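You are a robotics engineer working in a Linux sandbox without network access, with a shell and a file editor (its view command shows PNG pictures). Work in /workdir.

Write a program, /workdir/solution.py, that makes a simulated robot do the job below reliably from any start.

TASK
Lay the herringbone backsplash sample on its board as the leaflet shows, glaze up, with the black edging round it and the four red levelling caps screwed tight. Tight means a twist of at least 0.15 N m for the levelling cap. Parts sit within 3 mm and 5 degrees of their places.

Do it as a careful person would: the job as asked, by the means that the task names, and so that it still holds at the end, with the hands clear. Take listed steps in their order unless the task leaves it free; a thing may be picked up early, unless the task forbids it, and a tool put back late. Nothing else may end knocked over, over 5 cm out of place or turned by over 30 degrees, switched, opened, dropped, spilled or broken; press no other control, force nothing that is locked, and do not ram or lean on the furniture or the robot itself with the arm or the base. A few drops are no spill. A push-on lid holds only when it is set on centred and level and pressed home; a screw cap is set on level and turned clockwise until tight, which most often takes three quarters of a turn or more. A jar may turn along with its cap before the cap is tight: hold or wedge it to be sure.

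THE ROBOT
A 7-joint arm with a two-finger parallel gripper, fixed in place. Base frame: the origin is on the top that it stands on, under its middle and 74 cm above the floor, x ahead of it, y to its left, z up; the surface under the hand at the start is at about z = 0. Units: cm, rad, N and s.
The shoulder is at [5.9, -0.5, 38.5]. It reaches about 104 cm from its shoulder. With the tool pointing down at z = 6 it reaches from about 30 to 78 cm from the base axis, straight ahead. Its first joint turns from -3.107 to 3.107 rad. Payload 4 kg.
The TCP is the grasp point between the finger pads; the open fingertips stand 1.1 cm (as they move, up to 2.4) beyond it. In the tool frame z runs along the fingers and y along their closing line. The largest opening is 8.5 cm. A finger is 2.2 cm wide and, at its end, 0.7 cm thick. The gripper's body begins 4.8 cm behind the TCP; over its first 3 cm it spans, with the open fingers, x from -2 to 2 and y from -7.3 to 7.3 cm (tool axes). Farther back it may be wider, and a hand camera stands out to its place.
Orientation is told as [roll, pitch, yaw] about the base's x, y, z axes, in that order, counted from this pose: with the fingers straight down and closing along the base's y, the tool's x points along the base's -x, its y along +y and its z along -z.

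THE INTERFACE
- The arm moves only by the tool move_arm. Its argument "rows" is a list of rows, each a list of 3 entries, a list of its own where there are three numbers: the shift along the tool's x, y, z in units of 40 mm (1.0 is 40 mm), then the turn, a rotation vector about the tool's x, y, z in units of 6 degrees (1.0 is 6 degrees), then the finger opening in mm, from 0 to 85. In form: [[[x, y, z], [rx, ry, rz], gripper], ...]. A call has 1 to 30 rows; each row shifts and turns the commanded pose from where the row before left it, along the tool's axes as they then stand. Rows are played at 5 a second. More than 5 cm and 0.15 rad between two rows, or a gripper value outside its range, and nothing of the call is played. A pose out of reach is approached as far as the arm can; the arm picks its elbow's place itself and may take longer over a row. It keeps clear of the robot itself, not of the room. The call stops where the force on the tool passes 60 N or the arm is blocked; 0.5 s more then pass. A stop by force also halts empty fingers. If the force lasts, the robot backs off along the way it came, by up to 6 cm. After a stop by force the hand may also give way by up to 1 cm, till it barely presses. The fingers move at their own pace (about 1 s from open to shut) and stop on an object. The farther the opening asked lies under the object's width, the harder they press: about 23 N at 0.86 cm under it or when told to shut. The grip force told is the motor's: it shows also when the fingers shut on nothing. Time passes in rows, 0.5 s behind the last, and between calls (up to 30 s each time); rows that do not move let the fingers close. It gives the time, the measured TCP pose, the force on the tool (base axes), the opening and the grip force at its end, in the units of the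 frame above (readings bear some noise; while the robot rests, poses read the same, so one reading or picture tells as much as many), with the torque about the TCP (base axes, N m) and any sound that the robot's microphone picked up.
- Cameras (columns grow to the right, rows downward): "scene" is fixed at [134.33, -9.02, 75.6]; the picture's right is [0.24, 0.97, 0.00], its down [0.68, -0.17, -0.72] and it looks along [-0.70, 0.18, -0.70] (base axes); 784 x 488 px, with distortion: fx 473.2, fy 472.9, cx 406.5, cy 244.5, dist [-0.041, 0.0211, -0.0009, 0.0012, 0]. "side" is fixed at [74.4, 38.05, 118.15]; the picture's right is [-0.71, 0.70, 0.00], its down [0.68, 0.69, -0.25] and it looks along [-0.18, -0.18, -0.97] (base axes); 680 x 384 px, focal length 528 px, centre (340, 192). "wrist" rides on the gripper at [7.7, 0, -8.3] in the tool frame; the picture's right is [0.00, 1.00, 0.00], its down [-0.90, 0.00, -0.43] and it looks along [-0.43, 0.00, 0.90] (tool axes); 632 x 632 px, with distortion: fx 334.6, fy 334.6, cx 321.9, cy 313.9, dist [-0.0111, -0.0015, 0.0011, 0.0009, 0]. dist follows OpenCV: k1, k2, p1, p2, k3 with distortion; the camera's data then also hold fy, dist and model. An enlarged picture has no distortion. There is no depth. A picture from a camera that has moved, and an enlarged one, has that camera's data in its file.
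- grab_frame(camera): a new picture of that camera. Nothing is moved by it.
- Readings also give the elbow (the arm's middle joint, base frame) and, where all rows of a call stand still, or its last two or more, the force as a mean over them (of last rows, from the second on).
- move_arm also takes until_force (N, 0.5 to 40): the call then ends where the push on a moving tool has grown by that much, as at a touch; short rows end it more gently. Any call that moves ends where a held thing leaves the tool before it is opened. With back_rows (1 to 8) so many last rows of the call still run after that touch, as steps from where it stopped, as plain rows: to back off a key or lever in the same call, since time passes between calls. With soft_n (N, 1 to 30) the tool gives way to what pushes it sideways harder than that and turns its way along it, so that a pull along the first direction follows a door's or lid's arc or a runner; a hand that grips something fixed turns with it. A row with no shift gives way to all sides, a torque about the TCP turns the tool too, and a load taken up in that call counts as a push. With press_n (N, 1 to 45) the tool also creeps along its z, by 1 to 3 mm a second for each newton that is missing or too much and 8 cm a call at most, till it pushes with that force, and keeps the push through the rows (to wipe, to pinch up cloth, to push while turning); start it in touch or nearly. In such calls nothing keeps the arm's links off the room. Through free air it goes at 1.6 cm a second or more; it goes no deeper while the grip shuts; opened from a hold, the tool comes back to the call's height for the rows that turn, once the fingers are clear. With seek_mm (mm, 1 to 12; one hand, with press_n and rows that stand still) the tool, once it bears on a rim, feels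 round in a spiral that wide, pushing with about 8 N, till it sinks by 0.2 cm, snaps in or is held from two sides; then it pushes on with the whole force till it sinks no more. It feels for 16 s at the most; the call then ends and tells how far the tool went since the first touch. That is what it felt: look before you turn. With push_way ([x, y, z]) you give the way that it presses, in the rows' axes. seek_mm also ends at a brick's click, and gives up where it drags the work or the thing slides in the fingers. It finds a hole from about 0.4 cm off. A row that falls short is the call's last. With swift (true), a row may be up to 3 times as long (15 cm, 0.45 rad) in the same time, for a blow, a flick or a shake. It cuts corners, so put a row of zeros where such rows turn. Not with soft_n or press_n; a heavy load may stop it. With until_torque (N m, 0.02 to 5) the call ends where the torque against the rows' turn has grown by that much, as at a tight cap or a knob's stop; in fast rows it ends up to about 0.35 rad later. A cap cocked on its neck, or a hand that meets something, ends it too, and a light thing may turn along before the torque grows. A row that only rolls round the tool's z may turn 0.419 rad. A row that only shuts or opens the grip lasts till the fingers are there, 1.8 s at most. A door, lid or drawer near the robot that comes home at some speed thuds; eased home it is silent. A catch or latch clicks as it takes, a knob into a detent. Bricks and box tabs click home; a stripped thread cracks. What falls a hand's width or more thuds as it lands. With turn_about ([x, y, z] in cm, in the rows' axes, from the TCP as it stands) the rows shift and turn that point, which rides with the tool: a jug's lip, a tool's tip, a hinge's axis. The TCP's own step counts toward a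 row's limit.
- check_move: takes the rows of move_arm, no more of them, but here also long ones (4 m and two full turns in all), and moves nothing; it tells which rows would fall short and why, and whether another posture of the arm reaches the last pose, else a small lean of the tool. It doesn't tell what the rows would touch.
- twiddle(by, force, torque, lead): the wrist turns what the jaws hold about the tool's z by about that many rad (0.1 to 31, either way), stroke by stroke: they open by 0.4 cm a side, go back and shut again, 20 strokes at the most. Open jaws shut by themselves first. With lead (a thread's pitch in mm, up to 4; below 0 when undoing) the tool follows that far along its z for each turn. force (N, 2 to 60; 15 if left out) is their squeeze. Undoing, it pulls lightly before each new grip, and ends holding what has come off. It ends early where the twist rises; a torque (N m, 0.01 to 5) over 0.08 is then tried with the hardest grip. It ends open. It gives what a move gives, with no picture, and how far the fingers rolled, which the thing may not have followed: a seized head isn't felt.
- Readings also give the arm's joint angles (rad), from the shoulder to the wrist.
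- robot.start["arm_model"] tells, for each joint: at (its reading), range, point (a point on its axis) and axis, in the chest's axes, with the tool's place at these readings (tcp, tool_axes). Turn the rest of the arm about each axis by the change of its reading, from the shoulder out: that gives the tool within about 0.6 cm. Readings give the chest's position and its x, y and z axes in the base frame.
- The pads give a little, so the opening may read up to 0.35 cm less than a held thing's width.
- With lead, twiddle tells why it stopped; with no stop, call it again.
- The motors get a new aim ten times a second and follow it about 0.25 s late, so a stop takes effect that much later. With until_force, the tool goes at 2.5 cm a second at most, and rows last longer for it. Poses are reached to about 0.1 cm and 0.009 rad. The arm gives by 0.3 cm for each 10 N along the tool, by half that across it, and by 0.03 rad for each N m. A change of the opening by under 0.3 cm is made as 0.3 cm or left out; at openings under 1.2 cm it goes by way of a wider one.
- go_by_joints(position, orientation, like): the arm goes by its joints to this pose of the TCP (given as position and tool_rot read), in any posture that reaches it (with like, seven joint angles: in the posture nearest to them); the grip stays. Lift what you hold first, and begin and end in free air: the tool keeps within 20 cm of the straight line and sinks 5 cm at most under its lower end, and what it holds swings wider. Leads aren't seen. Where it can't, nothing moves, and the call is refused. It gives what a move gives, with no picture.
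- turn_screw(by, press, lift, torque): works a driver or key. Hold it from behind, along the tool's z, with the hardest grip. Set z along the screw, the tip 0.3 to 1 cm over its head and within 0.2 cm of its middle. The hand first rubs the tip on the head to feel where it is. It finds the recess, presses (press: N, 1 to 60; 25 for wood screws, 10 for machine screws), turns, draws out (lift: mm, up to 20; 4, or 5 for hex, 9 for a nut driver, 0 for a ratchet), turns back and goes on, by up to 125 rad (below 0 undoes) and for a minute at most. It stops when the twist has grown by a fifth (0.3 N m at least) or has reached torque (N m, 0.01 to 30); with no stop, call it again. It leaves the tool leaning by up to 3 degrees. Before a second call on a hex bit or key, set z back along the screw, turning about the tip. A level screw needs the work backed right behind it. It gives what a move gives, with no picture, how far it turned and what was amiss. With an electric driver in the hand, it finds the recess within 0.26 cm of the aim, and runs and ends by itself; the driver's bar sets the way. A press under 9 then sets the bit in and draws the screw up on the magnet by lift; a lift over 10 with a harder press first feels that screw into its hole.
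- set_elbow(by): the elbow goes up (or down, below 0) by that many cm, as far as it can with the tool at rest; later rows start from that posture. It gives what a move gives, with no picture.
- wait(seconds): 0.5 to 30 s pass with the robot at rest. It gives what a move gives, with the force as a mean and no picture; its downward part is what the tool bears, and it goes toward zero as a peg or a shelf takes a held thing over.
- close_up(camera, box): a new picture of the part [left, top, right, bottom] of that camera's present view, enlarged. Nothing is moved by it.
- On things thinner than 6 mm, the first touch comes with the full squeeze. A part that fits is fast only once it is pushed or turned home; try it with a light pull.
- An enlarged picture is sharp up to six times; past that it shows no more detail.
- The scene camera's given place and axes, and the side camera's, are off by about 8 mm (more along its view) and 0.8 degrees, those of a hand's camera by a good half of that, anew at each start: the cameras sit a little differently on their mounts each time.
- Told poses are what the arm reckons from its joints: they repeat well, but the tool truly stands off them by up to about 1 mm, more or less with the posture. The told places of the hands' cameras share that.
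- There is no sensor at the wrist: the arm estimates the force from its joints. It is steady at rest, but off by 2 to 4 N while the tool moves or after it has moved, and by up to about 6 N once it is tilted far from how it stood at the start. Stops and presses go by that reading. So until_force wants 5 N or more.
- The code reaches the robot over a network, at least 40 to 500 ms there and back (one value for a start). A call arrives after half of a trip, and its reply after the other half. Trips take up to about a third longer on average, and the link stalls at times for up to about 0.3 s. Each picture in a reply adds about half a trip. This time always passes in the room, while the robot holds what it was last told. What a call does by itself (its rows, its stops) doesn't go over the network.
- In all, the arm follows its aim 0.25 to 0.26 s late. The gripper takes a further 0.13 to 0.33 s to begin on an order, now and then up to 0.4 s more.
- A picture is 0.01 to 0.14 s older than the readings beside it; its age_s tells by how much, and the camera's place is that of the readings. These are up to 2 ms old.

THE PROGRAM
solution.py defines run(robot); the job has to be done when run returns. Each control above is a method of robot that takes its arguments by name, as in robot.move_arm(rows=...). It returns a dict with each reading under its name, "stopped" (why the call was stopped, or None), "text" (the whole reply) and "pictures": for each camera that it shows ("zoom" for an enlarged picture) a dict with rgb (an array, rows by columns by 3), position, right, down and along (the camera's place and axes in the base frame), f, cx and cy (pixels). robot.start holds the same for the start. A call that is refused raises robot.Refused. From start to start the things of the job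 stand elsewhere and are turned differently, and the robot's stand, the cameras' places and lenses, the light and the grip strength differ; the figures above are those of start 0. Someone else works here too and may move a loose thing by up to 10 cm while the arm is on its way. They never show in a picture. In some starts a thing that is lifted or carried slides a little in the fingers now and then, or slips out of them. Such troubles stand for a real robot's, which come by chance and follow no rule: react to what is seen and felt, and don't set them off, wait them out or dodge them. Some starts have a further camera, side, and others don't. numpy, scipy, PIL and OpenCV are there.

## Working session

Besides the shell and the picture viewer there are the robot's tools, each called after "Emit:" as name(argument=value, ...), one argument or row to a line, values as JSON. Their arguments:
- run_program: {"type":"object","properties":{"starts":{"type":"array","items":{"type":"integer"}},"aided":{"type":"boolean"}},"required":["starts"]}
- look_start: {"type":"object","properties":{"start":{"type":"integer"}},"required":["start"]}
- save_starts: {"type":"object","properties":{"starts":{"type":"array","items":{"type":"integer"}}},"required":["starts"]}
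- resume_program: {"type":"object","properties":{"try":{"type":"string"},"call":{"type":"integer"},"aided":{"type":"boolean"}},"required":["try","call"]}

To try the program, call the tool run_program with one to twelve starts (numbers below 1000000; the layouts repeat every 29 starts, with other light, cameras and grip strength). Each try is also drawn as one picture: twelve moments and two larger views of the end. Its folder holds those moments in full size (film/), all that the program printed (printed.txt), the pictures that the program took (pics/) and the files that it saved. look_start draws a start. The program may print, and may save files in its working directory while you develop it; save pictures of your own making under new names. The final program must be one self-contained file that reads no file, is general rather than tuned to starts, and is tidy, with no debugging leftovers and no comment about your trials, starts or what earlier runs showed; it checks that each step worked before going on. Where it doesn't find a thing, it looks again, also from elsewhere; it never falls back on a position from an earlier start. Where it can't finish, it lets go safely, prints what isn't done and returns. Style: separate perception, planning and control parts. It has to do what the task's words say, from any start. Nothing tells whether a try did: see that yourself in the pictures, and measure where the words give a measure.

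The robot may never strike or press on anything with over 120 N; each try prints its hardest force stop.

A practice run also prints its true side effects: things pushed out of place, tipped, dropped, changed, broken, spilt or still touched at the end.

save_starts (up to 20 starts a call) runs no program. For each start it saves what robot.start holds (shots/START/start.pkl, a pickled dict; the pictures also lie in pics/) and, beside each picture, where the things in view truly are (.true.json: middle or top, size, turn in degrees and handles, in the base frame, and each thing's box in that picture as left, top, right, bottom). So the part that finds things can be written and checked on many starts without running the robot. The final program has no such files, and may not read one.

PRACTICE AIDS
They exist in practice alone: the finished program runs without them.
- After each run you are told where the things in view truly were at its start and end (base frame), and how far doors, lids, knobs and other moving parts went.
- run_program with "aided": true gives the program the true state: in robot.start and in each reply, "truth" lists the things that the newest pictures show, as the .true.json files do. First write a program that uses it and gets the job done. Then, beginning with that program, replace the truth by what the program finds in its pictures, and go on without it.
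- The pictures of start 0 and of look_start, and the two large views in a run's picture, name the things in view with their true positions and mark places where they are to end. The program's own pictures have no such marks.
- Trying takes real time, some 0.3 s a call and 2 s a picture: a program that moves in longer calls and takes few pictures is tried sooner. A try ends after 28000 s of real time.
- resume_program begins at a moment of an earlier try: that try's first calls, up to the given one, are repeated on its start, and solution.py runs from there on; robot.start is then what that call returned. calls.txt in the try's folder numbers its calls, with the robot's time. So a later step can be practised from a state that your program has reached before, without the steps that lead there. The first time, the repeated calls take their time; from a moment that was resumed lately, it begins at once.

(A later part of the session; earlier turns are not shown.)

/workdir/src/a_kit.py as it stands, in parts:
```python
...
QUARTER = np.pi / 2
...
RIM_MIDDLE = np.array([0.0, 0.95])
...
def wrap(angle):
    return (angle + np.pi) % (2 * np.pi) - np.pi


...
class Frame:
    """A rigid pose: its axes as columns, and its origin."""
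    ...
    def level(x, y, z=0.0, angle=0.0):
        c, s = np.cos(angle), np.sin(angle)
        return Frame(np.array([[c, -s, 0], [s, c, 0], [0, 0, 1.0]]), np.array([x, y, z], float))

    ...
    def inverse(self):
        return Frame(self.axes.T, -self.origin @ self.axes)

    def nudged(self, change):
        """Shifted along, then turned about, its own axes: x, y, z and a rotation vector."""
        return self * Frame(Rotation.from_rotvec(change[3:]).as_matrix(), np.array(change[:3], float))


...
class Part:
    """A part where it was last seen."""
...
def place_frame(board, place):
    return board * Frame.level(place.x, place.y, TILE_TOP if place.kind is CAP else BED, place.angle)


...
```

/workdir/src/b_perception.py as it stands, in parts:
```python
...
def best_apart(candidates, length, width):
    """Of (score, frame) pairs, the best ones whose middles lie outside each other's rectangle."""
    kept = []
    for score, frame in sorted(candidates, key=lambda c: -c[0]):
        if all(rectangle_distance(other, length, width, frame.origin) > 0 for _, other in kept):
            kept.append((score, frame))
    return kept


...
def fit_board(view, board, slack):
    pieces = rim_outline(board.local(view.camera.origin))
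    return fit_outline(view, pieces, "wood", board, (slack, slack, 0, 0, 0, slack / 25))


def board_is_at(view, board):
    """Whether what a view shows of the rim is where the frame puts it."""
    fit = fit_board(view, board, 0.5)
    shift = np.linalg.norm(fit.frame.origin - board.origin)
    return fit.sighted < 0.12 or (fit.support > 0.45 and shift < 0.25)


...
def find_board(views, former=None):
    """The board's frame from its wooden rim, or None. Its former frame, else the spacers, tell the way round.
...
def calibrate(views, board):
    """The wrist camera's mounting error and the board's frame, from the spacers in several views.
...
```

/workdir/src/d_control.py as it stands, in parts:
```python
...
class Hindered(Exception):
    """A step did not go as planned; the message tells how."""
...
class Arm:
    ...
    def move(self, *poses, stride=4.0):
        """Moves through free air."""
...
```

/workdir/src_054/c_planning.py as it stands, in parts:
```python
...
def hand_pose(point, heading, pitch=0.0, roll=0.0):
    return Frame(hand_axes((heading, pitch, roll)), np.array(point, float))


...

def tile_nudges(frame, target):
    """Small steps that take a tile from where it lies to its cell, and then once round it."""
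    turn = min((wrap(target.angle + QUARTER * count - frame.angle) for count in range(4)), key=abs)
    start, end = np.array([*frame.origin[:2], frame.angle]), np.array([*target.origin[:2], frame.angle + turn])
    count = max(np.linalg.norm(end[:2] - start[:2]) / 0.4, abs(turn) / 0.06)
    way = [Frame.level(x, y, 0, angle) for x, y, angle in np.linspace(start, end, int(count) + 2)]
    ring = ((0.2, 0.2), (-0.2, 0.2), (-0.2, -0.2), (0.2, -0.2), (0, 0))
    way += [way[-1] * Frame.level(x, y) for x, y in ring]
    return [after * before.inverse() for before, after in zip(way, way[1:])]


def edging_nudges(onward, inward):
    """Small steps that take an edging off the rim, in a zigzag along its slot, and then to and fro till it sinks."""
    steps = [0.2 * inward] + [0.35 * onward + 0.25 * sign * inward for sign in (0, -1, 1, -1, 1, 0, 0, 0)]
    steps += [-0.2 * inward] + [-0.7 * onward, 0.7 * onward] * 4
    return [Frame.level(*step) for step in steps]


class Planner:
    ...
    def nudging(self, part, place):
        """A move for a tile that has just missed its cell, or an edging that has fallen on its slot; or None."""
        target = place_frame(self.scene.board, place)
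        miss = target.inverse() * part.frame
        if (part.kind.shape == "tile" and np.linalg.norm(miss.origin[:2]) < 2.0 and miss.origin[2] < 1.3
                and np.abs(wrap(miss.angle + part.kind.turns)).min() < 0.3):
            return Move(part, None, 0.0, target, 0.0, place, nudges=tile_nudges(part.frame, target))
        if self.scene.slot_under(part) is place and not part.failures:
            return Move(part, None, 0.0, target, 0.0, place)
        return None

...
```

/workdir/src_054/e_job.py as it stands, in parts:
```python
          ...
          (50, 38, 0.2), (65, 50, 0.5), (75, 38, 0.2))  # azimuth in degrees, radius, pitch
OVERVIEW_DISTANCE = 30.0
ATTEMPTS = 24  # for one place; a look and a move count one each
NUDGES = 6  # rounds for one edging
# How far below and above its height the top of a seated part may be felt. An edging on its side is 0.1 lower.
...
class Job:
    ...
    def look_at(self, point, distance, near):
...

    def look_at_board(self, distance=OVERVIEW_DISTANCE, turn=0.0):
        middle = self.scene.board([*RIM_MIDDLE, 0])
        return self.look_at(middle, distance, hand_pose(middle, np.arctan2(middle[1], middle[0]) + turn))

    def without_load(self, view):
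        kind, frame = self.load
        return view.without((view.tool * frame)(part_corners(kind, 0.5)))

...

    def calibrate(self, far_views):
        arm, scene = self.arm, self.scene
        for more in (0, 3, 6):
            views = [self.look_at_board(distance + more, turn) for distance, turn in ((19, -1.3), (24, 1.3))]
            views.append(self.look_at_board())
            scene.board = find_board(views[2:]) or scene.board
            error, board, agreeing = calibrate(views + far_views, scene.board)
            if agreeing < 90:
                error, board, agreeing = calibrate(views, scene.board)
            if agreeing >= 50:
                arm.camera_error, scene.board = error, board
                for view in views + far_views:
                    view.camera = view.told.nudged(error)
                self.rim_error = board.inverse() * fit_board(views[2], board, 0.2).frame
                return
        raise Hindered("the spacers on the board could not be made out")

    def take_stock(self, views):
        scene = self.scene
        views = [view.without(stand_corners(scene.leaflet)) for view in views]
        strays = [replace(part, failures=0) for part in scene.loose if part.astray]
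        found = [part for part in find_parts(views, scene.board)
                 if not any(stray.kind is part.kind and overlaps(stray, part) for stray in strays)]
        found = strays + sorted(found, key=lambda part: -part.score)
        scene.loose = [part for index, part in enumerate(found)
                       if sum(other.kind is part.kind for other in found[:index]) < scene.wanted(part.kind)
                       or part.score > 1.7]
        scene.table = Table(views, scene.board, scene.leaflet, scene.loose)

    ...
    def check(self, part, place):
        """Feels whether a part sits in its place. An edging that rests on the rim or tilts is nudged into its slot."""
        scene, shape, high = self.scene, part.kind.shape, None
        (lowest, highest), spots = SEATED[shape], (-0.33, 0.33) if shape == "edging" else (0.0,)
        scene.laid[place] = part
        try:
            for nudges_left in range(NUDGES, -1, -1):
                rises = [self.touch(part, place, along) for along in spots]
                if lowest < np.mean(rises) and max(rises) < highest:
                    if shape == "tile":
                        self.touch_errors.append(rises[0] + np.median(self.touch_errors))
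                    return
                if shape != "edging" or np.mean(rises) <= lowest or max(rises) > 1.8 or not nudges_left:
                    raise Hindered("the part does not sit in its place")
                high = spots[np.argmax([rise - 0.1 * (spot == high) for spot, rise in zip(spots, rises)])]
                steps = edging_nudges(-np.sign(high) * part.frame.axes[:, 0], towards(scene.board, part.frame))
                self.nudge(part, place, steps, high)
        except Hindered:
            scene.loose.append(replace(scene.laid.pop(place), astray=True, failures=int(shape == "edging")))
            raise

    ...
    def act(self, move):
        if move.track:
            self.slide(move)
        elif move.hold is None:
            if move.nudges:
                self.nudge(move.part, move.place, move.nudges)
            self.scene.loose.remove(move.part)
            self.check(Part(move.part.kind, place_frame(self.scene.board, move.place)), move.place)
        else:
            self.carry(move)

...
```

```bash
cd /workdir && python3 - <<'E'
p='src/e_job.py'; s=open(p).read()
old=s[s.index("    def calibrate(self, far_views):"):s.index("    def take_stock(self, views):")]
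new='''    def calibrate(self, far_views):
        """The far views help the first try alone, since the board may have been shifted after them."""
        arm, scene = self.arm, self.scene
        for more, earlier in ((0, far_views), (3, []), (6, [])):
            views = [self.look_at_board(distance + more, turn, along) for distance, turn, along in CALIBRATION_VIEWS]
            overview = self.look_at_board()
            scene.board = find_board([overview]) or scene.board
            error, board, agreeing = calibrate([*views, overview, *earlier], scene.board)
            for view in (overview, *far_views):
                view.camera = view.told.nudged(error)
            if agreeing >= 60 and board_is_at(overview, board):
                arm.camera_error, scene.board = error, board
                self.rim_error = board.inverse() * fit_board(overview, board, 0.2).frame
                return
        raise Hindered("the spacers on the board could not be made out")

'''
s=s.replace(old,new)
old=s[s.index("    def look_at_board("):s.index("    def without_load(")]
new='''    def look_at_board(self, distance=OVERVIEW_DISTANCE, turn=0.0, along=0.0):
        middle = self.scene.board([*RIM_MIDDLE, 0])
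        near = hand_pose(middle, np.arctan2(middle[1], middle[0]) + turn)
        return self.look_at(middle + along * self.scene.board.axes[:, 0], distance, near)

'''
s=s.replace(old,new)
s=s.replace("OVERVIEW_DISTANCE = 30.0\n","OVERVIEW_DISTANCE = 30.0\nCALIBRATION_VIEWS = ((19, -1.3, 0), (22, 0, -10), (22, 0, 10), (24, 1.3, 0))  # distance, turn, place along the board\n")
old='''            scene.loose.append(replace(scene.laid.pop(place), astray=True, failures=int(shape == "edging")))
'''
new='''            scene.loose.append(replace(scene.laid.pop(place), astray=True, failures=min(part.failures + 1, 3)))
'''
assert old in s; s=s.replace(old,new)
old='''            self.check(Part(move.part.kind, place_frame(self.scene.board, move.place)), move.place)
'''
new='''            frame = place_frame(self.scene.board, move.place)
            self.check(Part(move.part.kind, frame, failures=move.part.failures), move.place)
'''
assert old in s; s=s.replace(old,new)
open(p,'w').write(s)

p='src/c_planning.py'; s=open(p).read()
old=s[s.index("def tile_nudges("):s.index("def edging_nudges(")]
new='''def tile_nudges(tile, target):
    """Small steps that take a tile from where it lies to its cell, and then round it: wider after each failure."""
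    frame = tile.frame
    turn = min((wrap(target.angle + QUARTER * count - frame.angle) for count in range(4)), key=abs)
    start, end = np.array([*frame.origin[:2], frame.angle]), np.array([*target.origin[:2], frame.angle + turn])
    count = max(np.linalg.norm(end[:2] - start[:2]) / 0.4, abs(turn) / 0.06)
    way = [Frame.level(x, y, 0, angle) for x, y, angle in np.linspace(start, end, int(count) + 2)]
    ring = 0.2 * max(tile.failures, 1) * np.array([(1, 1), (-1, 1), (-1, -1), (1, -1), (1, 1), (0, 0)])
    way += [way[-1] * Frame.level(x, y) for x, y in ring]
    return [after * before.inverse() for before, after in zip(way, way[1:])]


'''
s=s.replace(old,new).replace("nudges=tile_nudges(part.frame, target)","nudges=tile_nudges(part, target)")
open(p,'w').write(s)
p='src/b_perception.py'; s=open(p).read()
s=s.replace("sorted(candidates, key=lambda c: -c[0])","sorted(candidates, key=itemgetter(0), reverse=True)"); open(p,'w').write(s)
E
awk 'length>120{print FILENAME": "FNR}' src/*.py; python3 dev/build.py; sed -n '/^def find_tiles/,/^def find_stray_cap/p' src/b_perception.py
```

```text
2474 lines
def find_tiles(view, **region):
    """Tiles that lie at z = 0, found as rectangles of edges."""
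    plan = Plan(view, 0.9, 4, **region)
    layers = np.ascontiguousarray(plan.shades[..., :2], np.float32)
    seen = cv2.erode(plan.seen.astype(np.float32), np.ones((3, 3)))
    slopes = [cv2.Sobel(layers, cv2.CV_32F, *order) / 4 * seen[..., None] for order in ((1, 0), (0, 1))]
    candidates = {WHITE: [], WHITE_HALF: []}
    for angle in np.radians(np.arange(0, 180, 6)):
        c, s = np.cos(angle), np.sin(angle)
        along = np.linalg.norm(slopes[0] * c + slopes[1] * s, axis=2).astype(np.float32)
        across = np.linalg.norm(slopes[1] * c - slopes[0] * s, axis=2).astype(np.float32)
        excess = plan.turned(along - across, angle)
        ends, sides = np.maximum(excess, 0), np.maximum(-excess, 0)
        ends = plan.mean(cv2.dilate(ends / (ends + 0.07), np.ones((1, 3))), 0, 4)
        sides = plan.mean(cv2.dilate(sides / (sides + 0.07), np.ones((3, 1))), 4, 0)
        for kind, found in candidates.items():
            stretch = (kind.length - kind.width) / 2
            scores = [plan.shifted(ends, sign * kind.length / 2, 0) for sign in (-1, 1)]
            scores += [plan.shifted(sides, x, sign * kind.width / 2) for x in (-stretch, stretch) for sign in (-1, 1)]
            found += plan.peaks((np.min(scores, axis=0) + np.mean(scores, axis=0)) / 2, 0.55, angle)
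    parts = []
    for size, found in candidates.items():
        for _, frame in best_apart(found, 3, 3)[:24]:
            colour = tile_colour(view, size, frame)
            if colour:
                kind = next(k for k in TILES if k.colour == colour and k.length == size.length)
                fit = fit_resting(view, kind, frame, 0.7)
                if fit.support > 0.6 and fit.sighted > 0.7:
                    parts.append(Part(kind, fit.frame, fit.support))
    return parts


def is_edging(view, kind, frame, astray=False):
    """Whether a bar shows at the frame that is darker than its sides, is not brown, and ends where it should.

    One that has gone astray need not lie on the bare table, and one of its ends may be hidden.
    """
    def patch(along, across):
        colours, seen = view.sample(frame(box_corners(along, across, (0.8,))).reshape(len(along), -1, 3))
        return np.where(seen, np.log(colours.max(axis=2) + 12), np.nan), colours

    half, width = kind.length / 2, np.linspace(-0.6, 0.6, 7)
    along = np.linspace(0.8 - half, half - 0.8, 16)
    across, colours = patch(along, width)
    core, shade = across.min(axis=1), np.median(shades(colours), axis=(0, 1))
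    sides = [patch(along, sign * np.linspace(1.2, 2.4, 5)) for sign in (-1, 1)]
    contrast = np.minimum(*(light.max(axis=1) for light, _ in sides)) - core
    ends = [patch(sign * (half + np.array([0.8, 1.4, 2.0])), width)[0].min(axis=1).max() for sign in (-1, 1)]
    if np.isnan(contrast).mean() > 0.4 or np.isnan(ends).sum() > astray:
        return False
    left, right = (np.median(shades(colours[np.arange(len(along)), np.nan_to_num(light).argmax(axis=1)]), axis=0)
                   for light, colours in sides)
    contrast = np.nanpercentile(contrast, 10)
    bare = is_grey(left) and is_grey(right) and np.abs(left - right)[1:].max() < 0.12
    return (contrast > 0.45 and np.nanmin(ends) - np.nanmedian(core) > 0.65 * contrast
            and shade[2] < min(left[2], right[2]) + 0.2 and (bare or astray))


def find_edgings(view, **region):
    """Edgings that lie at z = 0, found as dark lines of the right length. A region is given for one gone astray."""
    plan = Plan(view, 0.8, 3, **region)
    light = np.ascontiguousarray(plan.shades[..., 0], np.float32)
    usual = cv2.morphologyEx(cv2.morphologyEx(light, cv2.MORPH_CLOSE, plan.disc(5)), cv2.MORPH_OPEN, plan.disc(9))
    dark = (np.clip((usual - light - 0.25) / 0.4, 0, 1) * plan.seen).astype(np.float32)
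    bare = ((1 - dark) * (plan.seen | bool(region))).astype(np.float32)
    candidates = {LONG_EDGING: [], SHORT_EDGING: []}
    for angle in np.radians(np.arange(0, 180, 2)):
        turned, free = plan.turned(dark, angle), plan.mean(plan.turned(bare, angle), 0.9, 0.9)
        line = plan.mean(cv2.dilate(turned, np.ones((3, 1))), 3, 0)
        for kind, found in candidates.items():
            half = kind.length / 2
            weakest = np.min([plan.shifted(line, x, 0) for x in np.linspace(1.7 - half, half - 1.7, 7)], axis=0)
            ends = np.minimum(plan.shifted(free, half + 1.5, 0), plan.shifted(free, -half - 1.5, 0))
            found += plan.peaks(np.minimum(weakest, ends) * (0.5 + plan.mean(turned, kind.length, 1.4) / 2),
                                0.45, angle)
    parts = []
    for kind, found in candidates.items():
        for _, frame in best_apart(found, kind.length, 3.6)[:8]:
            fit = fit_part(view, kind, frame, (1.6, 0.9, 0, 0, 0, 0.04))
            if fit.support > 0.55 and fit.sighted > 0.7 and is_edging(view, kind, fit.frame, astray=bool(region)):
                parts.append(Part(kind, fit.frame, fit.support))
    return parts


def find_caps(view, **region):
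    """Caps, found as red patches of the right size; the score tells how well they match an upright one."""
    plan = Plan(view, 1.3, 4, **region)
    red = is_red(plan.shades) & plan.seen
    count, _, stats, middles = cv2.connectedComponentsWithStats(red.astype(np.uint8))
    parts = []
    for (_, _, width, height, area), middle in zip(stats[1:count], middles[1:count]):
        if 5.5 < area / plan.scale ** 2 < 26 and max(width, height) < 8 * plan.scale:
            fit = fit_resting(view, CAP, Frame.level(*plan.point(*middle)[:2]), 0.9)
            fit = fit_resting(view, CAP, fit.frame, 0.2)
            if fit.sighted > 0.7 and fit.support > 0.2:
                parts.append(Part(CAP, fit.frame, fit.support))
    return parts


FINDERS = {"tile": find_tiles, "edging": find_edgings, "cap": find_caps}


def overlaps(one, other):
    margin = 0.8 if one.kind.shape == other.kind.shape == "edging" else 0.0
    return min(part_distance(one, other.frame.origin), part_distance(other, one.frame.origin)) < margin


def find_parts(views, board, shapes=FINDERS):
    """The parts that lie on the table round the board."""
    sightings = [part for shape in shapes for view in views for part in FINDERS[shape](view)]
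    return merge_sightings([part for part in sightings if 0.5 < board_distance(board, part.frame.origin) < 65])


def merge_sightings(sightings):
    """One part for each group of sightings at the same spot; those seen often and well score highest."""
    groups = []
    for part in sorted(sightings, key=lambda p: -p.score - 0.01 * p.kind.length):
        group = next((g for g in groups if g[0].kind.shape == part.kind.shape and overlaps(g[0], part)), None)
        if group is None:
            groups.append([part])
        else:
            group.append(part)
    parts = []
    for group in groups:
        sizes = [[p for p in group if p.kind.length == length] for length in {p.kind.length for p in group}]
        alike = max(sizes, key=lambda same: sum(p.score for p in same) * same[0].kind.length)
        kind = next((p.kind for p in alike if p.kind.colour == "green"), alike[0].kind)
        parts.append(Part(kind, alike[0].frame, sum(p.score for p in alike)))
    return parts


def fit_in_space(views, kind, frame):
    """Fits all six freedoms of a tile or an edging in each view, then finds the pose that suits them all."""
    tilt, corners, drawn = min(0.15, 1.5 / kind.length), part_corners(kind)[1::2], []
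    roll = 0.15 if kind.shape == "tile" else 0.0
    for view in views:
        frame = fit_part(view, kind, frame, (0.4, 0.4, 0.8, roll, tilt, 0.03), (0, 1, 2)).frame
        drawn.append(view.project(frame(corners))[0])

    def misses(change):
        pixels = [view.project(frame.nudged(change)(corners))[0] for view in views]
        return np.append(np.subtract(pixels, drawn), change[3] / (roll + 1e-3))

    return frame.nudged(least_squares(misses, np.zeros(6), loss="soft_l1").x)


def find_stray(views, kind, near, known, board):
    """The frame of a part that may lean or lie on other things, within some 12 cm of a point; or None.

    The finder is run on planes at several heights and leans, and what it finds is tried in all views.
    """
    if kind is CAP:
        return find_stray_cap(views, near, known, board)

    def is_known(view, frame):
        return any(looks_same(view, Part(kind, frame), other) for other in known)

    leans = [np.zeros(3)] + [0.22 * direction(way) for way in np.arange(6) * np.pi / 3 if kind.shape == "tile"]
    best, least = None, 0.5
    for view, height, lean in itertools.product(views, (0.0, 1.1, 2.3), leans):
        plane, seen_from_plane = Frame.level(*near[:2], height).nudged([0, 0, 0, *lean]), copy.copy(view)
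        seen_from_plane.camera = plane.inverse() * view.camera
        for part in FINDERS[kind.shape](seen_from_plane, centre=(0, 0), radius=13 + kind.length / 2):
            frame = plane * part.frame
            if part.kind.length != kind.length or is_known(view, frame):
                continue
            if is_propped(kind, frame, known, board):
                frame = fit_in_space([view, *views], kind, frame)
            elif height or lean.any():
                continue
            if heights(kind, frame).min() < -0.6 or is_known(view, frame):
                continue
            colours = [tile_colour(other, kind, frame) for other in views]
            if kind.shape == "tile" and ("green" in colours) != (kind.colour == "green"):
                continue
            score = np.mean([fit_resting(other, kind, frame, 0.1).support for other in views])
            score -= 0.01 * np.linalg.norm((frame.origin - near)[:2])
            if score > least:
                best, least = frame, score
    return best


def is_propped(kind, frame, known, board):
    """Whether a part reaches over the board or over a known part, so that it need not lie flat on the table."""
    shares = np.linspace(-0.5, 0.5, 15)
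    under = frame(box_corners(shares * kind.length, shares * kind.width, (0,)))
    gap = np.min([board_distance(board, under)] + [part_distance(part, under) for part in known])
    return gap < (-0.2 if kind.shape == "edging" else 0.3)


def looks_same(view, one, other):
    """Whether a part would be covered, in a view, by another of its size or by a longer edging."""
    spare = (other.kind.length - one.kind.length) / 2
    if spare < 0 or (spare and not one.kind.shape == other.kind.shape == "edging"):
        return False
    along = np.clip(other.frame.local(one.frame.origin)[0], -spare, spare)
    pixels, depths = view.project([one.frame(UP * one.kind.height), other.frame([along, 0, other.kind.height])])
    shift = np.linalg.norm(pixels[0] - pixels[1]) * depths[0] / view.focal[0]
    return shift < 0.8 and np.abs(wrap(one.frame.angle - other.frame.angle + one.kind.turns)).min() < 0.1


def settled(kind, frame):
    """A stray's frame without the lean and the height above the table that are too small to be real."""
    if frame.lean > (0.2 if kind is CAP else 0.35 / kind.length):
        return frame
    x, y, z = frame(UP * kind.height / 2) - UP * kind.height / 2
    return Frame.level(x, y, z if z > 0.5 else 0.0, frame.angle)


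def find_stray_cap(views, near, known, board):
```

Emit:
run_program(
  starts=[3026,3028,3031,3032,3033,3034,3035,3036,3037,3038],
)

```text
start 3026: the program ran to its end; ended at 1366 s after 561 calls; force stops 0; side effects: none; picture: runs/057_start3026/film.png
truly, at the start (base frame, cm): tile sample board middle [56.7, 19.9, 2.1], turned 135.0 degrees; white half tile middle [51.0, 46.7, 0.5], turned 124.0 degrees; white tile middle [87.0, 12.0, 0.5], turned 133.0 degrees; white tile middle [97.5, 0.3, 0.5], turned -33.0 degrees; white tile middle [79.2, 8.3, 0.5], turned 132.0 degrees; white tile middle [87.3, -2.0, 0.5], turned 129.0 degrees; white half tile middle [35.2, 39.5, 0.5], turned 46.0 degrees; green tile middle [74.6, -1.2, 0.5], turned 125.0 degrees; green half tile middle [41.7, 35.3, 0.5], turned 139.0 degrees; green tile middle [86.6, -12.8, 0.5], turned 125.0 degrees; green tile middle [67.4, -7.6, 0.5], turned -44.0 degrees; green half tile middle [28.4, 22.0, 0.5], turned -72.0 degrees; green tile middle [74.0, -21.2, 0.5], turned 16.0 degrees; short black edging middle [33.0, 47.6, 0.8], turned 135.0 degrees; short black edging middle [35.5, 55.3, 0.8], turned 137.0 degrees; long black edging middle [22.2, 53.4, 0.8], turned 146.0 degrees
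truly, at the end (base frame, cm): tile sample board middle [56.7, 19.9, 2.1], turned 135.0 degrees; white half tile middle [51.7, 14.8, 2.1], turned 137.0 degrees; white tile middle [57.4, 12.9, 2.1], turned -135.0 degrees; white tile middle [49.7, 28.1, 2.1], turned 46.0 degrees; white tile middle [65.1, 13.0, 2.1], turned -135.0 degrees; white tile middle [57.4, 28.2, 2.1], turned -135.0 degrees; white half tile middle [63.1, 26.3, 2.1], turned 45.0 degrees; green tile middle [68.8, 20.6, 2.1], turned 135.0 degrees; green half tile middle [55.4, 33.9, 2.1], turned 135.0 degrees; green tile middle [46.0, 20.5, 2.1], turned 135.0 degrees; green tile middle [53.6, 20.5, 2.1], turned -45.0 degrees; green half tile middle [59.3, 7.2, 2.1], turned -134.0 degrees; green tile middle [61.2, 20.6, 2.1], turned -46.0 degrees; short black edging middle [67.5, 10.2, 2.4], turned 135.0 degrees; short black edging middle [47.0, 30.6, 2.4], turned 135.0 degrees; long black edging middle [49.0, 12.2, 2.4], turned 45.0 degrees

start 3028: the program ran to its end; ended at 1258 s after 477 calls; force stops 0; side effects: none; picture: runs/057_start3028/film.png
truly, at the start (base frame, cm): tile sample board middle [50.0, 6.0, 2.1], turned 91.0 degrees; white half tile middle [67.4, 20.5, 0.5], turned -14.0 degrees; white tile middle [65.6, -23.5, 0.5], turned -47.0 degrees; white tile middle [60.0, -46.3, 0.5], turned 53.0 degrees; white tile middle [55.8, -20.8, 0.5], turned 88.0 degrees; white tile middle [56.0, -34.0, 0.5], turned 90.0 degrees; white half tile middle [56.2, 32.7, 0.5], turned -10.0 degrees; green tile middle [48.8, -20.8, 0.5], turned 92.0 degrees; green half tile middle [45.1, 26.6, 0.5], turned 87.0 degrees; green tile middle [44.1, -38.3, 0.5],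 turned 88.0 degrees; green tile middle [39.7, -17.3, 0.5], turned 103.0 degrees; green half tile middle [36.2, 31.5, 0.5], turned 167.0 degrees; green tile middle [33.5, -36.0, 0.5], turned 28.0 degrees; short black edging middle [47.0, 41.2, 0.8], turned -92.0 degrees; short black edging middle [56.0, 46.2, 0.8], turned 90.0 degrees; long black edging middle [36.3, 50.7, 0.8], turned 86.0 degrees
truly, at the end (base frame, cm): tile sample board middle [50.0, 6.1, 2.1], turned 91.0 degrees; white half tile middle [59.0, 6.1, 2.1], turned 1.0 degrees; white tile middle [51.1, -4.7, 2.1], turned 1.0 degrees; white tile middle [50.8, 16.8, 2.1], turned -179.0 degrees; white tile middle [45.6, 0.6, 2.1], turned -179.0 degrees; white tile middle [56.3, 11.5, 2.1], turned -180.0 degrees; white half tile middle [42.8, 6.0, 2.1], turned 3.0 degrees; green tile middle [53.7, 3.4, 2.1], turned -90.0 degrees; green half tile middle [42.9, -4.8, 2.1], turned 0.0 degrees; green tile middle [59.1, -2.0, 2.1], turned 90.0 degrees; green tile middle [42.7, 14.1, 2.1], turned -89.0 degrees; green half tile middle [59.0, 16.9, 2.1], turned 1.0 degrees; green tile middle [48.2, 8.8, 2.1], turned 91.0 degrees; short black edging middle [50.5, 20.5, 2.4], turned -89.0 degrees; short black edging middle [50.8, -8.4, 2.4], turned 91.0 degrees; long black edging middle [39.1, 5.9, 2.4], turned -179.0 degrees

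start 3031: the program ran to its end; ended at 1308 s after 498 calls; force stops 0; side effects: none; picture: runs/057_start3031/film.png
truly, at the start (base frame, cm): tile sample board middle [53.8, 18.4, 2.1], turned 135.0 degrees; white half tile middle [45.5, 51.1, 0.5], turned 69.0 degrees; white tile middle [86.9, 8.9, 0.5], turned -37.0 degrees; white tile middle [97.7, -5.0, 0.5], turned -47.0 degrees; white tile middle [78.0, -0.1, 0.5], turned 139.0 degrees; white tile middle [94.0, -13.8, 0.5], turned 116.0 degrees; white half tile middle [42.9, 38.0, 0.5], turned 140.0 degrees; green tile middle [69.5, -1.9, 0.5], turned 133.0 degrees; green half tile middle [37.1, 34.0, 0.5], turned 126.0 degrees; green tile middle [81.3, -18.2, 0.5], turned -118.0 degrees; green tile middle [66.6, -8.7, 0.5], turned 133.0 degrees; green half tile middle [29.6, 27.2, 0.5], turned 121.0 degrees; green tile middle [71.0, -28.6, 0.5], turned 119.0 degrees; short black edging middle [26.9, 44.2, 0.8], turned 130.0 degrees; short black edging middle [14.5, 56.4, 0.8], turned 128.0 degrees; long black edging middle [18.7, 46.7, 0.8], turned 141.0 degrees
truly, at the end (base frame, cm): tile sample board middle [53.8, 18.4, 2.1], turned 135.0 degrees; white half tile middle [48.8, 13.4, 2.1], turned 44.0 degrees; white tile middle [54.5, 26.8, 2.1], turned 45.0 degrees; white tile middle [46.8, 26.7, 2.1], turned 45.0 degrees; white tile middle [62.1, 11.5, 2.1], turned -136.0 degrees; white tile middle [54.5, 11.5, 2.1], turned -135.0 degrees; white half tile middle [60.2, 24.8, 2.1], turned 133.0 degrees; green tile middle [50.6, 19.1, 2.1], turned 135.0 degrees; green half tile middle [52.6, 32.5, 2.1], turned 45.0 degrees; green tile middle [43.0, 19.1, 2.1],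 turned 135.0 degrees; green tile middle [66.0, 19.1, 2.1], turned 134.0 degrees; green half tile middle [56.4, 5.8, 2.1], turned 135.0 degrees; green tile middle [58.3, 19.1, 2.1], turned 135.0 degrees; short black edging middle [64.5, 8.7, 2.4], turned 135.0 degrees; short black edging middle [44.1, 29.1, 2.4], turned 135.0 degrees; long black edging middle [46.2, 10.8, 2.4], turned 45.0 degrees

start 3032: the program ran to its end; ended at 1317 s after 497 calls; force stops 0; side effects: none; picture: runs/057_start3032/film.png
truly, at the start (base frame, cm): tile sample board middle [52.5, 17.7, 2.1], turned -46.0 degrees; white half tile middle [54.1, 43.2, 0.5], turned 151.0 degrees; white tile middle [79.2, 9.6, 0.5], turned 137.0 degrees; white tile middle [94.4, -5.7, 0.5], turned 134.0 degrees; white tile middle [73.5, 4.1, 0.5], turned 140.0 degrees; white tile middle [82.7, -4.3, 0.5], turned 130.0 degrees; white half tile middle [37.2, 56.7, 0.5], turned 39.0 degrees; green tile middle [70.3, -3.2, 0.5], turned 136.0 degrees; green half tile middle [37.4, 32.6, 0.5], turned 140.0 degrees; green tile middle [77.6, -17.7, 0.5], turned -90.0 degrees; green tile middle [64.0, -6.7, 0.5], turned 133.0 degrees; green half tile middle [28.0, 27.6, 0.5], turned 138.0 degrees; green tile middle [65.5, -22.6, 0.5], turned 102.0 degrees; short black edging middle [27.1, 42.6, 0.8], turned 140.0 degrees; short black edging middle [21.8, 45.8, 0.8], turned 140.0 degrees; long black edging middle [23.2, 53.1, 0.8], turned 134.0 degrees
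truly, at the end (base frame, cm): tile sample board middle [52.5, 17.7, 2.1], turned -46.0 degrees; white half tile middle [46.0, 11.4, 2.1], turned 134.0 degrees; white tile middle [51.7, 9.5, 2.1], turned 44.0 degrees; white tile middle [59.3, 9.3, 2.1], turned -137.0 degrees; white tile middle [44.3, 24.9, 2.1], turned -136.0 degrees; white tile middle [52.0, 24.7, 2.1], turned -136.0 degrees; white half tile middle [57.6, 22.7, 2.1], turned 43.0 degrees; green tile middle [48.0, 17.2, 2.1], turned 134.0 degrees; green half tile middle [50.1, 30.5, 2.1], turned 134.0 degrees; green tile middle [63.2, 16.9, 2.1], turned -46.0 degrees; green tile middle [40.3, 17.2, 2.1], turned 134.0 degrees; green half tile middle [53.5, 3.7, 2.1], turned 135.0 degrees; green tile middle [55.6, 17.0, 2.1], turned 134.0 degrees; short black edging middle [42.0, 27.7, 2.4], turned 134.0 degrees; short black edging middle [62.1, 6.9, 2.4], turned 134.0 degrees; long black edging middle [60.2, 25.3, 2.4], turned 44.0 degrees

start 3033: the program ran to its end; ended at 1291 s after 484 calls; force stops 0; side effects: none; picture: runs/057_start3033/film.png
truly, at the start (base frame, cm): tile sample board middle [54.9, 17.4, 2.1], turned 135.0 degrees; white half tile middle [47.3, 42.0, 0.5], turned 139.0 degrees; white tile middle [82.7, 10.0, 0.5], turned 81.0 degrees; white tile middle [89.8, -0.2, 0.5], turned 157.0 degrees; white tile middle [75.4, 1.9, 0.5], turned 137.0 degrees; white tile middle [90.1, -17.9, 0.5], turned 128.0 degrees; white half tile middle [38.8, 30.9, 0.5], turned -42.0 degrees; green tile middle [69.7, -2.6, 0.5], turned 138.0 degrees; green half tile middle [58.9, 37.4, 0.5], turned -122.0 degrees; green tile middle [75.2, -15.1, 0.5], turned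 144.0 degrees; green tile middle [62.3, -8.2, 0.5], turned 138.0 degrees; green half tile middle [21.9, 22.6, 0.5], turned 94.0 degrees; green tile middle [64.6, -23.6, 0.5], turned -145.0 degrees; short black edging middle [27.2, 39.4, 0.8], turned 141.0 degrees; short black edging middle [6.8, 45.9, 0.8], turned -56.0 degrees; long black edging middle [21.2, 45.0, 0.8], turned 140.0 degrees
truly, at the end (base frame, cm): tile sample board middle [54.9, 17.4, 2.1], turned 135.0 degrees; white half tile middle [61.4, 23.8, 2.1], turned 134.0 degrees; white tile middle [55.7, 25.7, 2.1], turned 45.0 degrees; white tile middle [55.6, 10.5, 2.1], turned -136.0 degrees; white tile middle [63.2, 10.4, 2.1], turned -135.0 degrees; white tile middle [48.0, 25.8, 2.1], turned -136.0 degrees; white half tile middle [49.8, 12.3, 2.1], turned -45.0 degrees; green tile middle [59.5, 18.1, 2.1], turned 135.0 degrees; green half tile middle [53.8, 31.5, 2.1], turned -135.0 degrees; green tile middle [67.0, 18.0, 2.1], turned 135.0 degrees; green tile middle [44.1, 18.1, 2.1], turned 135.0 degrees; green half tile middle [57.5, 4.7, 2.1], turned 135.0 degrees; green tile middle [51.8, 18.1, 2.1], turned 135.0 degrees; short black edging middle [65.6, 7.6, 2.4], turned 135.0 degrees; short black edging middle [45.3, 28.2, 2.4], turned -45.0 degrees; long black edging middle [47.2, 9.8, 2.4], turned 45.0 degrees

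start 3034: the program ran to its end; ended at 1352 s after 500 calls; force stops 0; side effects: none; picture: runs/057_start3034/film.png
truly, at the start (base frame, cm): tile sample board middle [54.5, 17.0, 2.1], turned 137.0 degrees; white half tile middle [69.2, 27.5, 0.5], turned -151.0 degrees; white tile middle [82.5, 9.9, 0.5], turned 134.0 degrees; white tile middle [93.2, -0.2, 0.5], turned 122.0 degrees; white tile middle [76.0, 4.5, 0.5], turned 136.0 degrees; white tile middle [84.3, -4.9, 0.5], turned 150.0 degrees; white half tile middle [48.8, 44.2, 0.5], turned 0.0 degrees; green tile middle [65.8, -6.0, 0.5], turned 119.0 degrees; green half tile middle [41.0, 37.6, 0.5], turned -57.0 degrees; green tile middle [78.6, -11.6, 0.5], turned 129.0 degrees; green tile middle [56.4, -19.7, 0.5], turned -46.0 degrees; green half tile middle [32.5, 29.7, 0.5], turned 158.0 degrees; green tile middle [70.7, -23.4, 0.5], turned 29.0 degrees; short black edging middle [29.5, 44.1, 0.8], turned 135.0 degrees; short black edging middle [27.5, 48.5, 0.8], turned 127.0 degrees; long black edging middle [17.4, 48.4, 0.8], turned 129.0 degrees
truly, at the end (base frame, cm): tile sample board middle [54.4, 17.0, 2.1], turned 137.0 degrees; white half tile middle [60.6, 23.6, 2.1], turned -134.0 degrees; white tile middle [54.9, 25.4, 2.1], turned -133.0 degrees; white tile middle [47.1, 25.1, 2.1], turned -133.0 degrees; white tile middle [62.9, 10.4, 2.1], turned -133.0 degrees; white tile middle [55.3, 10.1, 2.1], turned -133.0 degrees; white half tile middle [49.6, 11.7, 2.1], turned 48.0 degrees; green tile middle [51.3, 17.5, 2.1], turned 137.0 degrees; green half tile middle [52.7, 30.9, 2.1], turned -42.0 degrees; green tile middle [43.7, 17.3, 2.1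], turned 136.0 degrees; green tile middle [66.5, 18.0, 2.1], turned -43.0 degrees; green half tile middle [57.5, 4.4, 2.1], turned 137.0 degrees; green tile middle [58.9, 17.8, 2.1], turned -43.0 degrees; short black edging middle [65.6, 7.7, 2.4], turned 137.0 degrees; short black edging middle [44.4, 27.4, 2.4], turned 137.0 degrees; long black edging middle [47.1, 9.1, 2.4], turned 47.0 degrees

start 3035: the program ran to its end; ended at 1274 s after 467 calls; force stops 0; side effects: none; picture: runs/057_start3035/film.png
truly, at the start (base frame, cm): tile sample board middle [45.3, 24.6, 2.1], turned 136.0 degrees; white half tile middle [22.5, 32.7, 0.5], turned -46.0 degrees; white tile middle [76.5, 18.2, 0.5], turned 138.0 degrees; white tile middle [88.2, -5.7, 0.5], turned -73.0 degrees; white tile middle [71.1, 13.0, 0.5], turned 131.0 degrees; white tile middle [78.2, 2.6, 0.5], turned 137.0 degrees; white half tile middle [57.7, 36.1, 0.5], turned 134.0 degrees; green tile middle [61.7, 2.8, 0.5], turned 137.0 degrees; green half tile middle [3.2, 53.4, 0.5], turned -173.0 degrees; green tile middle [73.7, -8.1, 0.5], turned 9.0 degrees; green tile middle [56.4, -4.9, 0.5], turned -14.0 degrees; green half tile middle [34.3, 44.8, 0.5], turned -156.0 degrees; green tile middle [55.8, -25.6, 0.5], turned 13.0 degrees; short black edging middle [28.2, 55.7, 0.8], turned 136.0 degrees; short black edging middle [21.4, 54.1, 0.8], turned 138.0 degrees; long black edging middle [17.0, 57.7, 0.8], turned 138.0 degrees
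truly, at the end (base frame, cm): tile sample board middle [45.3, 24.7, 2.1], turned 136.0 degrees; white half tile middle [51.6, 31.2, 2.1], turned -44.0 degrees; white tile middle [45.9, 33.0, 2.1], turned -134.0 degrees; white tile middle [38.2, 32.9, 2.1], turned 45.0 degrees; white tile middle [53.7, 17.8, 2.1], turned -134.0 degrees; white tile middle [46.1, 17.7, 2.1], turned -134.0 degrees; white half tile middle [40.4, 19.5, 2.1], turned 136.0 degrees; green tile middle [34.6, 25.2, 2.1], turned 136.0 degrees; green half tile middle [48.1, 12.1, 2.1], turned -135.0 degrees; green tile middle [49.8, 25.4, 2.1], turned -43.0 degrees; green tile middle [57.5, 25.5, 2.1], turned -44.0 degrees; green half tile middle [43.9, 38.6, 2.1], turned -134.0 degrees; green tile middle [42.1, 25.3, 2.1], turned -44.0 degrees; short black edging middle [56.1, 15.1, 2.4], turned 136.0 degrees; short black edging middle [35.5, 35.3, 2.4], turned 136.0 degrees; long black edging middle [37.8, 17.0, 2.4], turned 46.0 degrees

start 3036: the program ran to its end; ended at 1495 s after 519 calls; force stops 0; side effects: none; picture: runs/057_start3036/film.png
truly, at the start (base frame, cm): tile sample board middle [59.5, 15.8, 2.1], turned -137.0 degrees; white half tile middle [48.0, 39.2, 0.5], turned 161.0 degrees; white tile middle [89.9, 2.7, 0.5], turned 139.0 degrees; white tile middle [101.8, -8.7, 0.5], turned 127.0 degrees; white tile middle [79.3, -0.1, 0.5], turned 131.0 degrees; white tile middle [92.3, -13.2, 0.5], turned 133.0 degrees; white half tile middle [36.2, 30.6, 0.5], turned -46.0 degrees; green tile middle [70.8, -4.2, 0.5], turned -39.0 degrees; green half tile middle [44.9, 25.9, 0.5], turned -44.0 degrees; green tile middle [89.9, -26.8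, 0.5], turned 14.0 degrees; green tile middle [65.3, -12.5, 0.5], turned 124.0 degrees; green half tile middle [33.0, 22.0, 0.5], turned -51.0 degrees; green tile middle [61.8, -30.7, 0.5], turned -23.0 degrees; short black edging middle [32.8, 34.6, 0.8], turned 133.0 degrees; short black edging middle [33.4, 40.2, 0.8], turned 135.0 degrees; long black edging middle [29.0, 41.6, 0.8], turned 137.0 degrees
truly, at the end (base frame, cm): tile sample board middle [59.5, 15.8, 2.1], turned -137.0 degrees; white half tile middle [53.3, 22.4, 2.1], turned 135.0 degrees; white tile middle [51.2, 16.7, 2.1], turned 133.0 degrees; white tile middle [51.0, 9.2, 2.1], turned 133.0 degrees; white tile middle [66.8, 24.0, 2.1], turned 133.0 degrees; white tile middle [66.5, 16.3, 2.1], turned 133.0 degrees; white half tile middle [64.5, 10.6, 2.1], turned -47.0 degrees; green tile middle [59.2, 28.0, 2.1], turned 44.0 degrees; green half tile middle [72.3, 18.1, 2.1], turned -47.0 degrees; green tile middle [58.5, 5.1, 2.1], turned 43.0 degrees; green tile middle [58.8, 12.7, 2.1], turned -137.0 degrees; green half tile middle [45.5, 15.0, 2.1], turned -47.0 degrees; green tile middle [59.0, 20.3, 2.1], turned 43.0 degrees; short black edging middle [69.7, 26.2, 2.4], turned 43.0 degrees; short black edging middle [48.6, 6.4, 2.4], turned 43.0 degrees; long black edging middle [67.0, 8.0, 2.4], turned 133.0 degrees

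start 3037: the program ran to its end; ended at 1304 s after 519 calls; force stops 0; side effects: none; picture: runs/057_start3037/film.png
truly, at the start (base frame, cm): tile sample board middle [48.3, 24.5, 2.1], turned 134.0 degrees; white half tile middle [37.2, 46.7, 0.5], turned 128.0 degrees; white tile middle [74.7, 17.1, 0.5], turned 121.0 degrees; white tile middle [84.2, 7.8, 0.5], turned 134.0 degrees; white tile middle [69.3, 10.6, 0.5], turned 126.0 degrees; white tile middle [76.3, -8.2, 0.5], turned -131.0 degrees; white half tile middle [31.6, 41.7, 0.5], turned -123.0 degrees; green tile middle [64.4, 5.2, 0.5], turned 137.0 degrees; green half tile middle [25.5, 35.4, 0.5], turned 46.0 degrees; green tile middle [90.8, -1.2, 0.5], turned -153.0 degrees; green tile middle [59.6, -5.1, 0.5], turned 39.0 degrees; green half tile middle [14.2, 30.4, 0.5], turned -70.0 degrees; green tile middle [50.8, -19.5, 0.5], turned -139.0 degrees; short black edging middle [15.6, 44.9, 0.8], turned 127.0 degrees; short black edging middle [13.7, 50.8, 0.8], turned 132.0 degrees; long black edging middle [15.3, 59.5, 0.8], turned 134.0 degrees
truly, at the end (base frame, cm): tile sample board middle [48.3, 24.5, 2.1], turned 134.0 degrees; white half tile middle [43.2, 19.6, 2.1], turned 134.0 degrees; white tile middle [48.9, 17.5, 2.1], turned -136.0 degrees; white tile middle [41.5, 32.9, 2.1], turned -136.0 degrees; white tile middle [49.2, 32.8, 2.1], turned -136.0 degrees; white tile middle [56.5, 17.4, 2.1], turned -137.0 degrees; white half tile middle [54.9, 30.8, 2.1], turned -136.0 degrees; green tile middle [52.8, 25.1, 2.1], turned 134.0 degrees; green half tile middle [47.3, 38.6, 2.1], turned -46.0 degrees; green tile middle [37.6, 25.3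, 2.1], turned 135.0 degrees; green tile middle [60.5, 25.0, 2.1], turned -46.0 degrees; green half tile middle [50.7, 11.8, 2.1], turned -136.0 degrees; green tile middle [45.2, 25.3, 2.1], turned 133.0 degrees; short black edging middle [38.8, 35.4, 2.4], turned 134.0 degrees; short black edging middle [58.9, 14.6, 2.4], turned 134.0 degrees; long black edging middle [40.6, 16.9, 2.4], turned 44.0 degrees

start 3038: the program ran to its end; ended at 1246 s after 484 calls; force stops 0; side effects: none; picture: runs/057_start3038/film.png
truly, at the start (base frame, cm): tile sample board middle [57.6, 20.2, 2.1], turned 132.0 degrees; white half tile middle [61.9, 40.9, 0.5], turned -52.0 degrees; white tile middle [86.8, 15.3, 0.5], turned 136.0 degrees; white tile middle [99.1, -0.9, 0.5], turned 172.0 degrees; white tile middle [80.3, 8.5, 0.5], turned 132.0 degrees; white tile middle [63.4, -26.8, 0.5], turned 148.0 degrees; white half tile middle [47.8, 43.9, 0.5], turned 112.0 degrees; green tile middle [75.8, 2.6, 0.5], turned 135.0 degrees; green half tile middle [20.0, 31.3, 0.5], turned -81.0 degrees; green tile middle [85.0, -12.4, 0.5], turned 62.0 degrees; green tile middle [67.9, -3.2, 0.5], turned 137.0 degrees; green half tile middle [33.1, 32.0, 0.5], turned 159.0 degrees; green tile middle [64.7, -11.2, 0.5], turned -59.0 degrees; short black edging middle [27.8, 62.3, 0.8], turned -31.0 degrees; short black edging middle [42.9, 48.4, 0.8], turned 132.0 degrees; long black edging middle [26.5, 52.8, 0.8], turned 135.0 degrees
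truly, at the end (base frame, cm): tile sample board middle [57.6, 20.2, 2.1], turned 132.0 degrees; white half tile middle [64.4, 26.3, 2.1], turned -48.0 degrees; white tile middle [57.9, 13.2, 2.1], turned -139.0 degrees; white tile middle [51.2, 28.9, 2.1], turned -137.0 degrees; white tile middle [58.8, 28.4, 2.1], turned -138.0 degrees; white tile middle [65.6, 12.8, 2.1], turned -138.0 degrees; white half tile middle [52.4, 15.4, 2.1], turned 132.0 degrees; green tile middle [62.1, 20.6, 2.1], turned 132.0 degrees; green half tile middle [59.6, 7.4, 2.1], turned -139.0 degrees; green tile middle [46.9, 21.4, 2.1], turned -48.0 degrees; green tile middle [69.8, 20.2, 2.1], turned 132.0 degrees; green half tile middle [57.2, 34.3, 2.1], turned 132.0 degrees; green tile middle [54.5, 21.0, 2.1], turned -48.0 degrees; short black edging middle [48.5, 31.4, 2.4], turned -48.0 degrees; short black edging middle [67.8, 9.9, 2.4], turned 132.0 degrees; long black edging middle [49.6, 12.9, 2.4], turned 42.0 degrees
```

```bash
cd /workdir; cp -r src src_057; python3 dev/brief.py $(cd runs; ls -d 057_*) | grep -v "cap at.*: \(M \)*L twNone tw[0-9.]* tw[A-Za-z0-9.]* tw0\.[0-9]* -\?0\.0[0-9]* *$" | sed 's/SWEEP cal \[\[.*\], (/cal(/; s/a move was stopped: stopped in row [0-9]*: the held thing left the tool; th/slip/g' | cut -c1-380; cat runs/057_*/printed.txt
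```

```text
== 057_start3026 t1366 cal(57.43 20.63 -0.00|135.2), 342] [1.4s] 
#32 t54 white tile at (-10.8, 0.0): L SLIP#40 !#40[slip] PUTBACK !#41[slip] TRACE#41 stray (79.09 8.47 0.00|131.7) [2.3s] L 0.017 
#149 t277 white tile at (10.8, 0.0): M SLIP#158 !#158[slip] PUTBACK !#159[slip] TRACE#159 stray (75.10 -1.51 -0.00|121.3) [2.7s] M S L 0.010 
#380 t647 short edging at (-14.4, 0.2): L 0.099 0.479 NUDGE#414 0.489 -0.04 -0.02 
== 057_start3028 t1257 cal(50.99 6.13 0.00|90.6), 335] [1.5s] 
#87 t166 white tile at (-5.4, 5.4): L 0.354 !#104[the part does not sit in its place] TRACE#104 stray (45.86 0.67 1.82|-0.2 lean0.043) [3.2s] NUDGE#109 0.434 0.014 
#196 t355 green half tile at (10.8, -8.1): L SLIP#207 !#207[slip] PUTBACK !#208[slip] TRACE#208 stray (48.89 23.78 1.61|100.1 lean0.344) [2.7s] L 0.010 
== 057_start3031 t1307 cal(54.52 19.23 -0.00|135.0), 321] [1.6s] 
#127 t244 white tile at (10.8, 0.0): S !#134[the fingers did not come down on the tile] {new white tile(92.24 -5.79 0.00)} S L -0.00 
== 057_start3032 t1317 cal(51.80 17.33 0.00|-45.9), 324] [1.4s] 
#48 t98 white tile at (5.4, -5.4): L 0.329 !#66[the part does not sit in its place] TRACE#66 stray (51.71 9.73 1.63|44.0 lean0.009) [2.8s] NUDGE#72 0.019 -0.02 
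#302 t532 long edging at (0.0, 11.8): L 0.449 0.059 NUDGE#326 0.469 -0.01 -0.03 
== 057_start3033 t1290 cal(55.69 18.09 0.00|134.9), 339] [1.4s] 
#290 t497 long edging at (0.0, 11.8): L 0.459 0.079 NUDGE#312 0.499 -0.04 -0.00 
== 057_start3034 t1352 cal(55.25 17.84 -0.00|137.0), 318] [1.4s] 
#285 t536 long edging at (0.0, 11.8): L 0.089 0.469 NUDGE#307 0.439 -0.05 -0.04 
== 057_start3035 t1273 cal(45.81 25.26 -0.00|135.8), 341] [1.5s] 
#32 t61 white tile at (-10.8, 0.0): L !#41[the part did not lie between the fingers as it should] L -0.00 
#99 t187 white tile at (-5.4, 5.4): {new white tile(83.42 7.42 -0.00)} S {new white tile(76.28 7.20 0.00)} {gone white tile(75.93 7.33 0.00)} L 0.029 
== 057_start3036 t1494 cal(58.74 16.58 0.00|-136.5), 337] [1.3s] 
#236 t484 green tile at (2.7, 2.7): L SLIP#245 !#245[slip] PUTBACK !#246[slip] TRACE#246 stray (64.06 -6.88 -0.00|144.0) [2.7s] L 0.009 
#316 t638 long edging at (0.0, 11.8): L 0.099 0.469 NUDGE#338 0.479 -0.02 -0.04 
== 057_start3037 t1304 cal(49.08 25.17 0.00|134.0), 350] [1.5s] 
#65 t123 white half tile at (0.0, -8.1): L SLIP#75 !#75[slip] PUTBACK !#76[slip] TRACE#76 stray (43.44 36.25 2.30|51.0 lean0.017) [2.0s] L 0.020 
#143 t243 white half tile at (0.0, 8.1): L 1.170 !#161[the part does not sit in its place] TRACE#161 stray (43.25 19.55 1.64|44.3 lean0.020) [2.8s] NUDGE#167 0.010 0.010 
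#284 t470 green half tile at (-10.8, 8.1): L 1.600 !#302[the part does not sit in its place] TRACE#302 stray (50.79 11.79 1.62|133.8 lean0.042) [3.3s] NUDGE#308 0.000 0.000 
#322 t537 long edging at (0.0, 11.8): L 0.059 0.499 NUDGE#346 0.489 -0.01 -0.01 
== 057_start3038 t1246 cal(58.32 20.71 -0.00|131.9), 310] [1.7s] 
```

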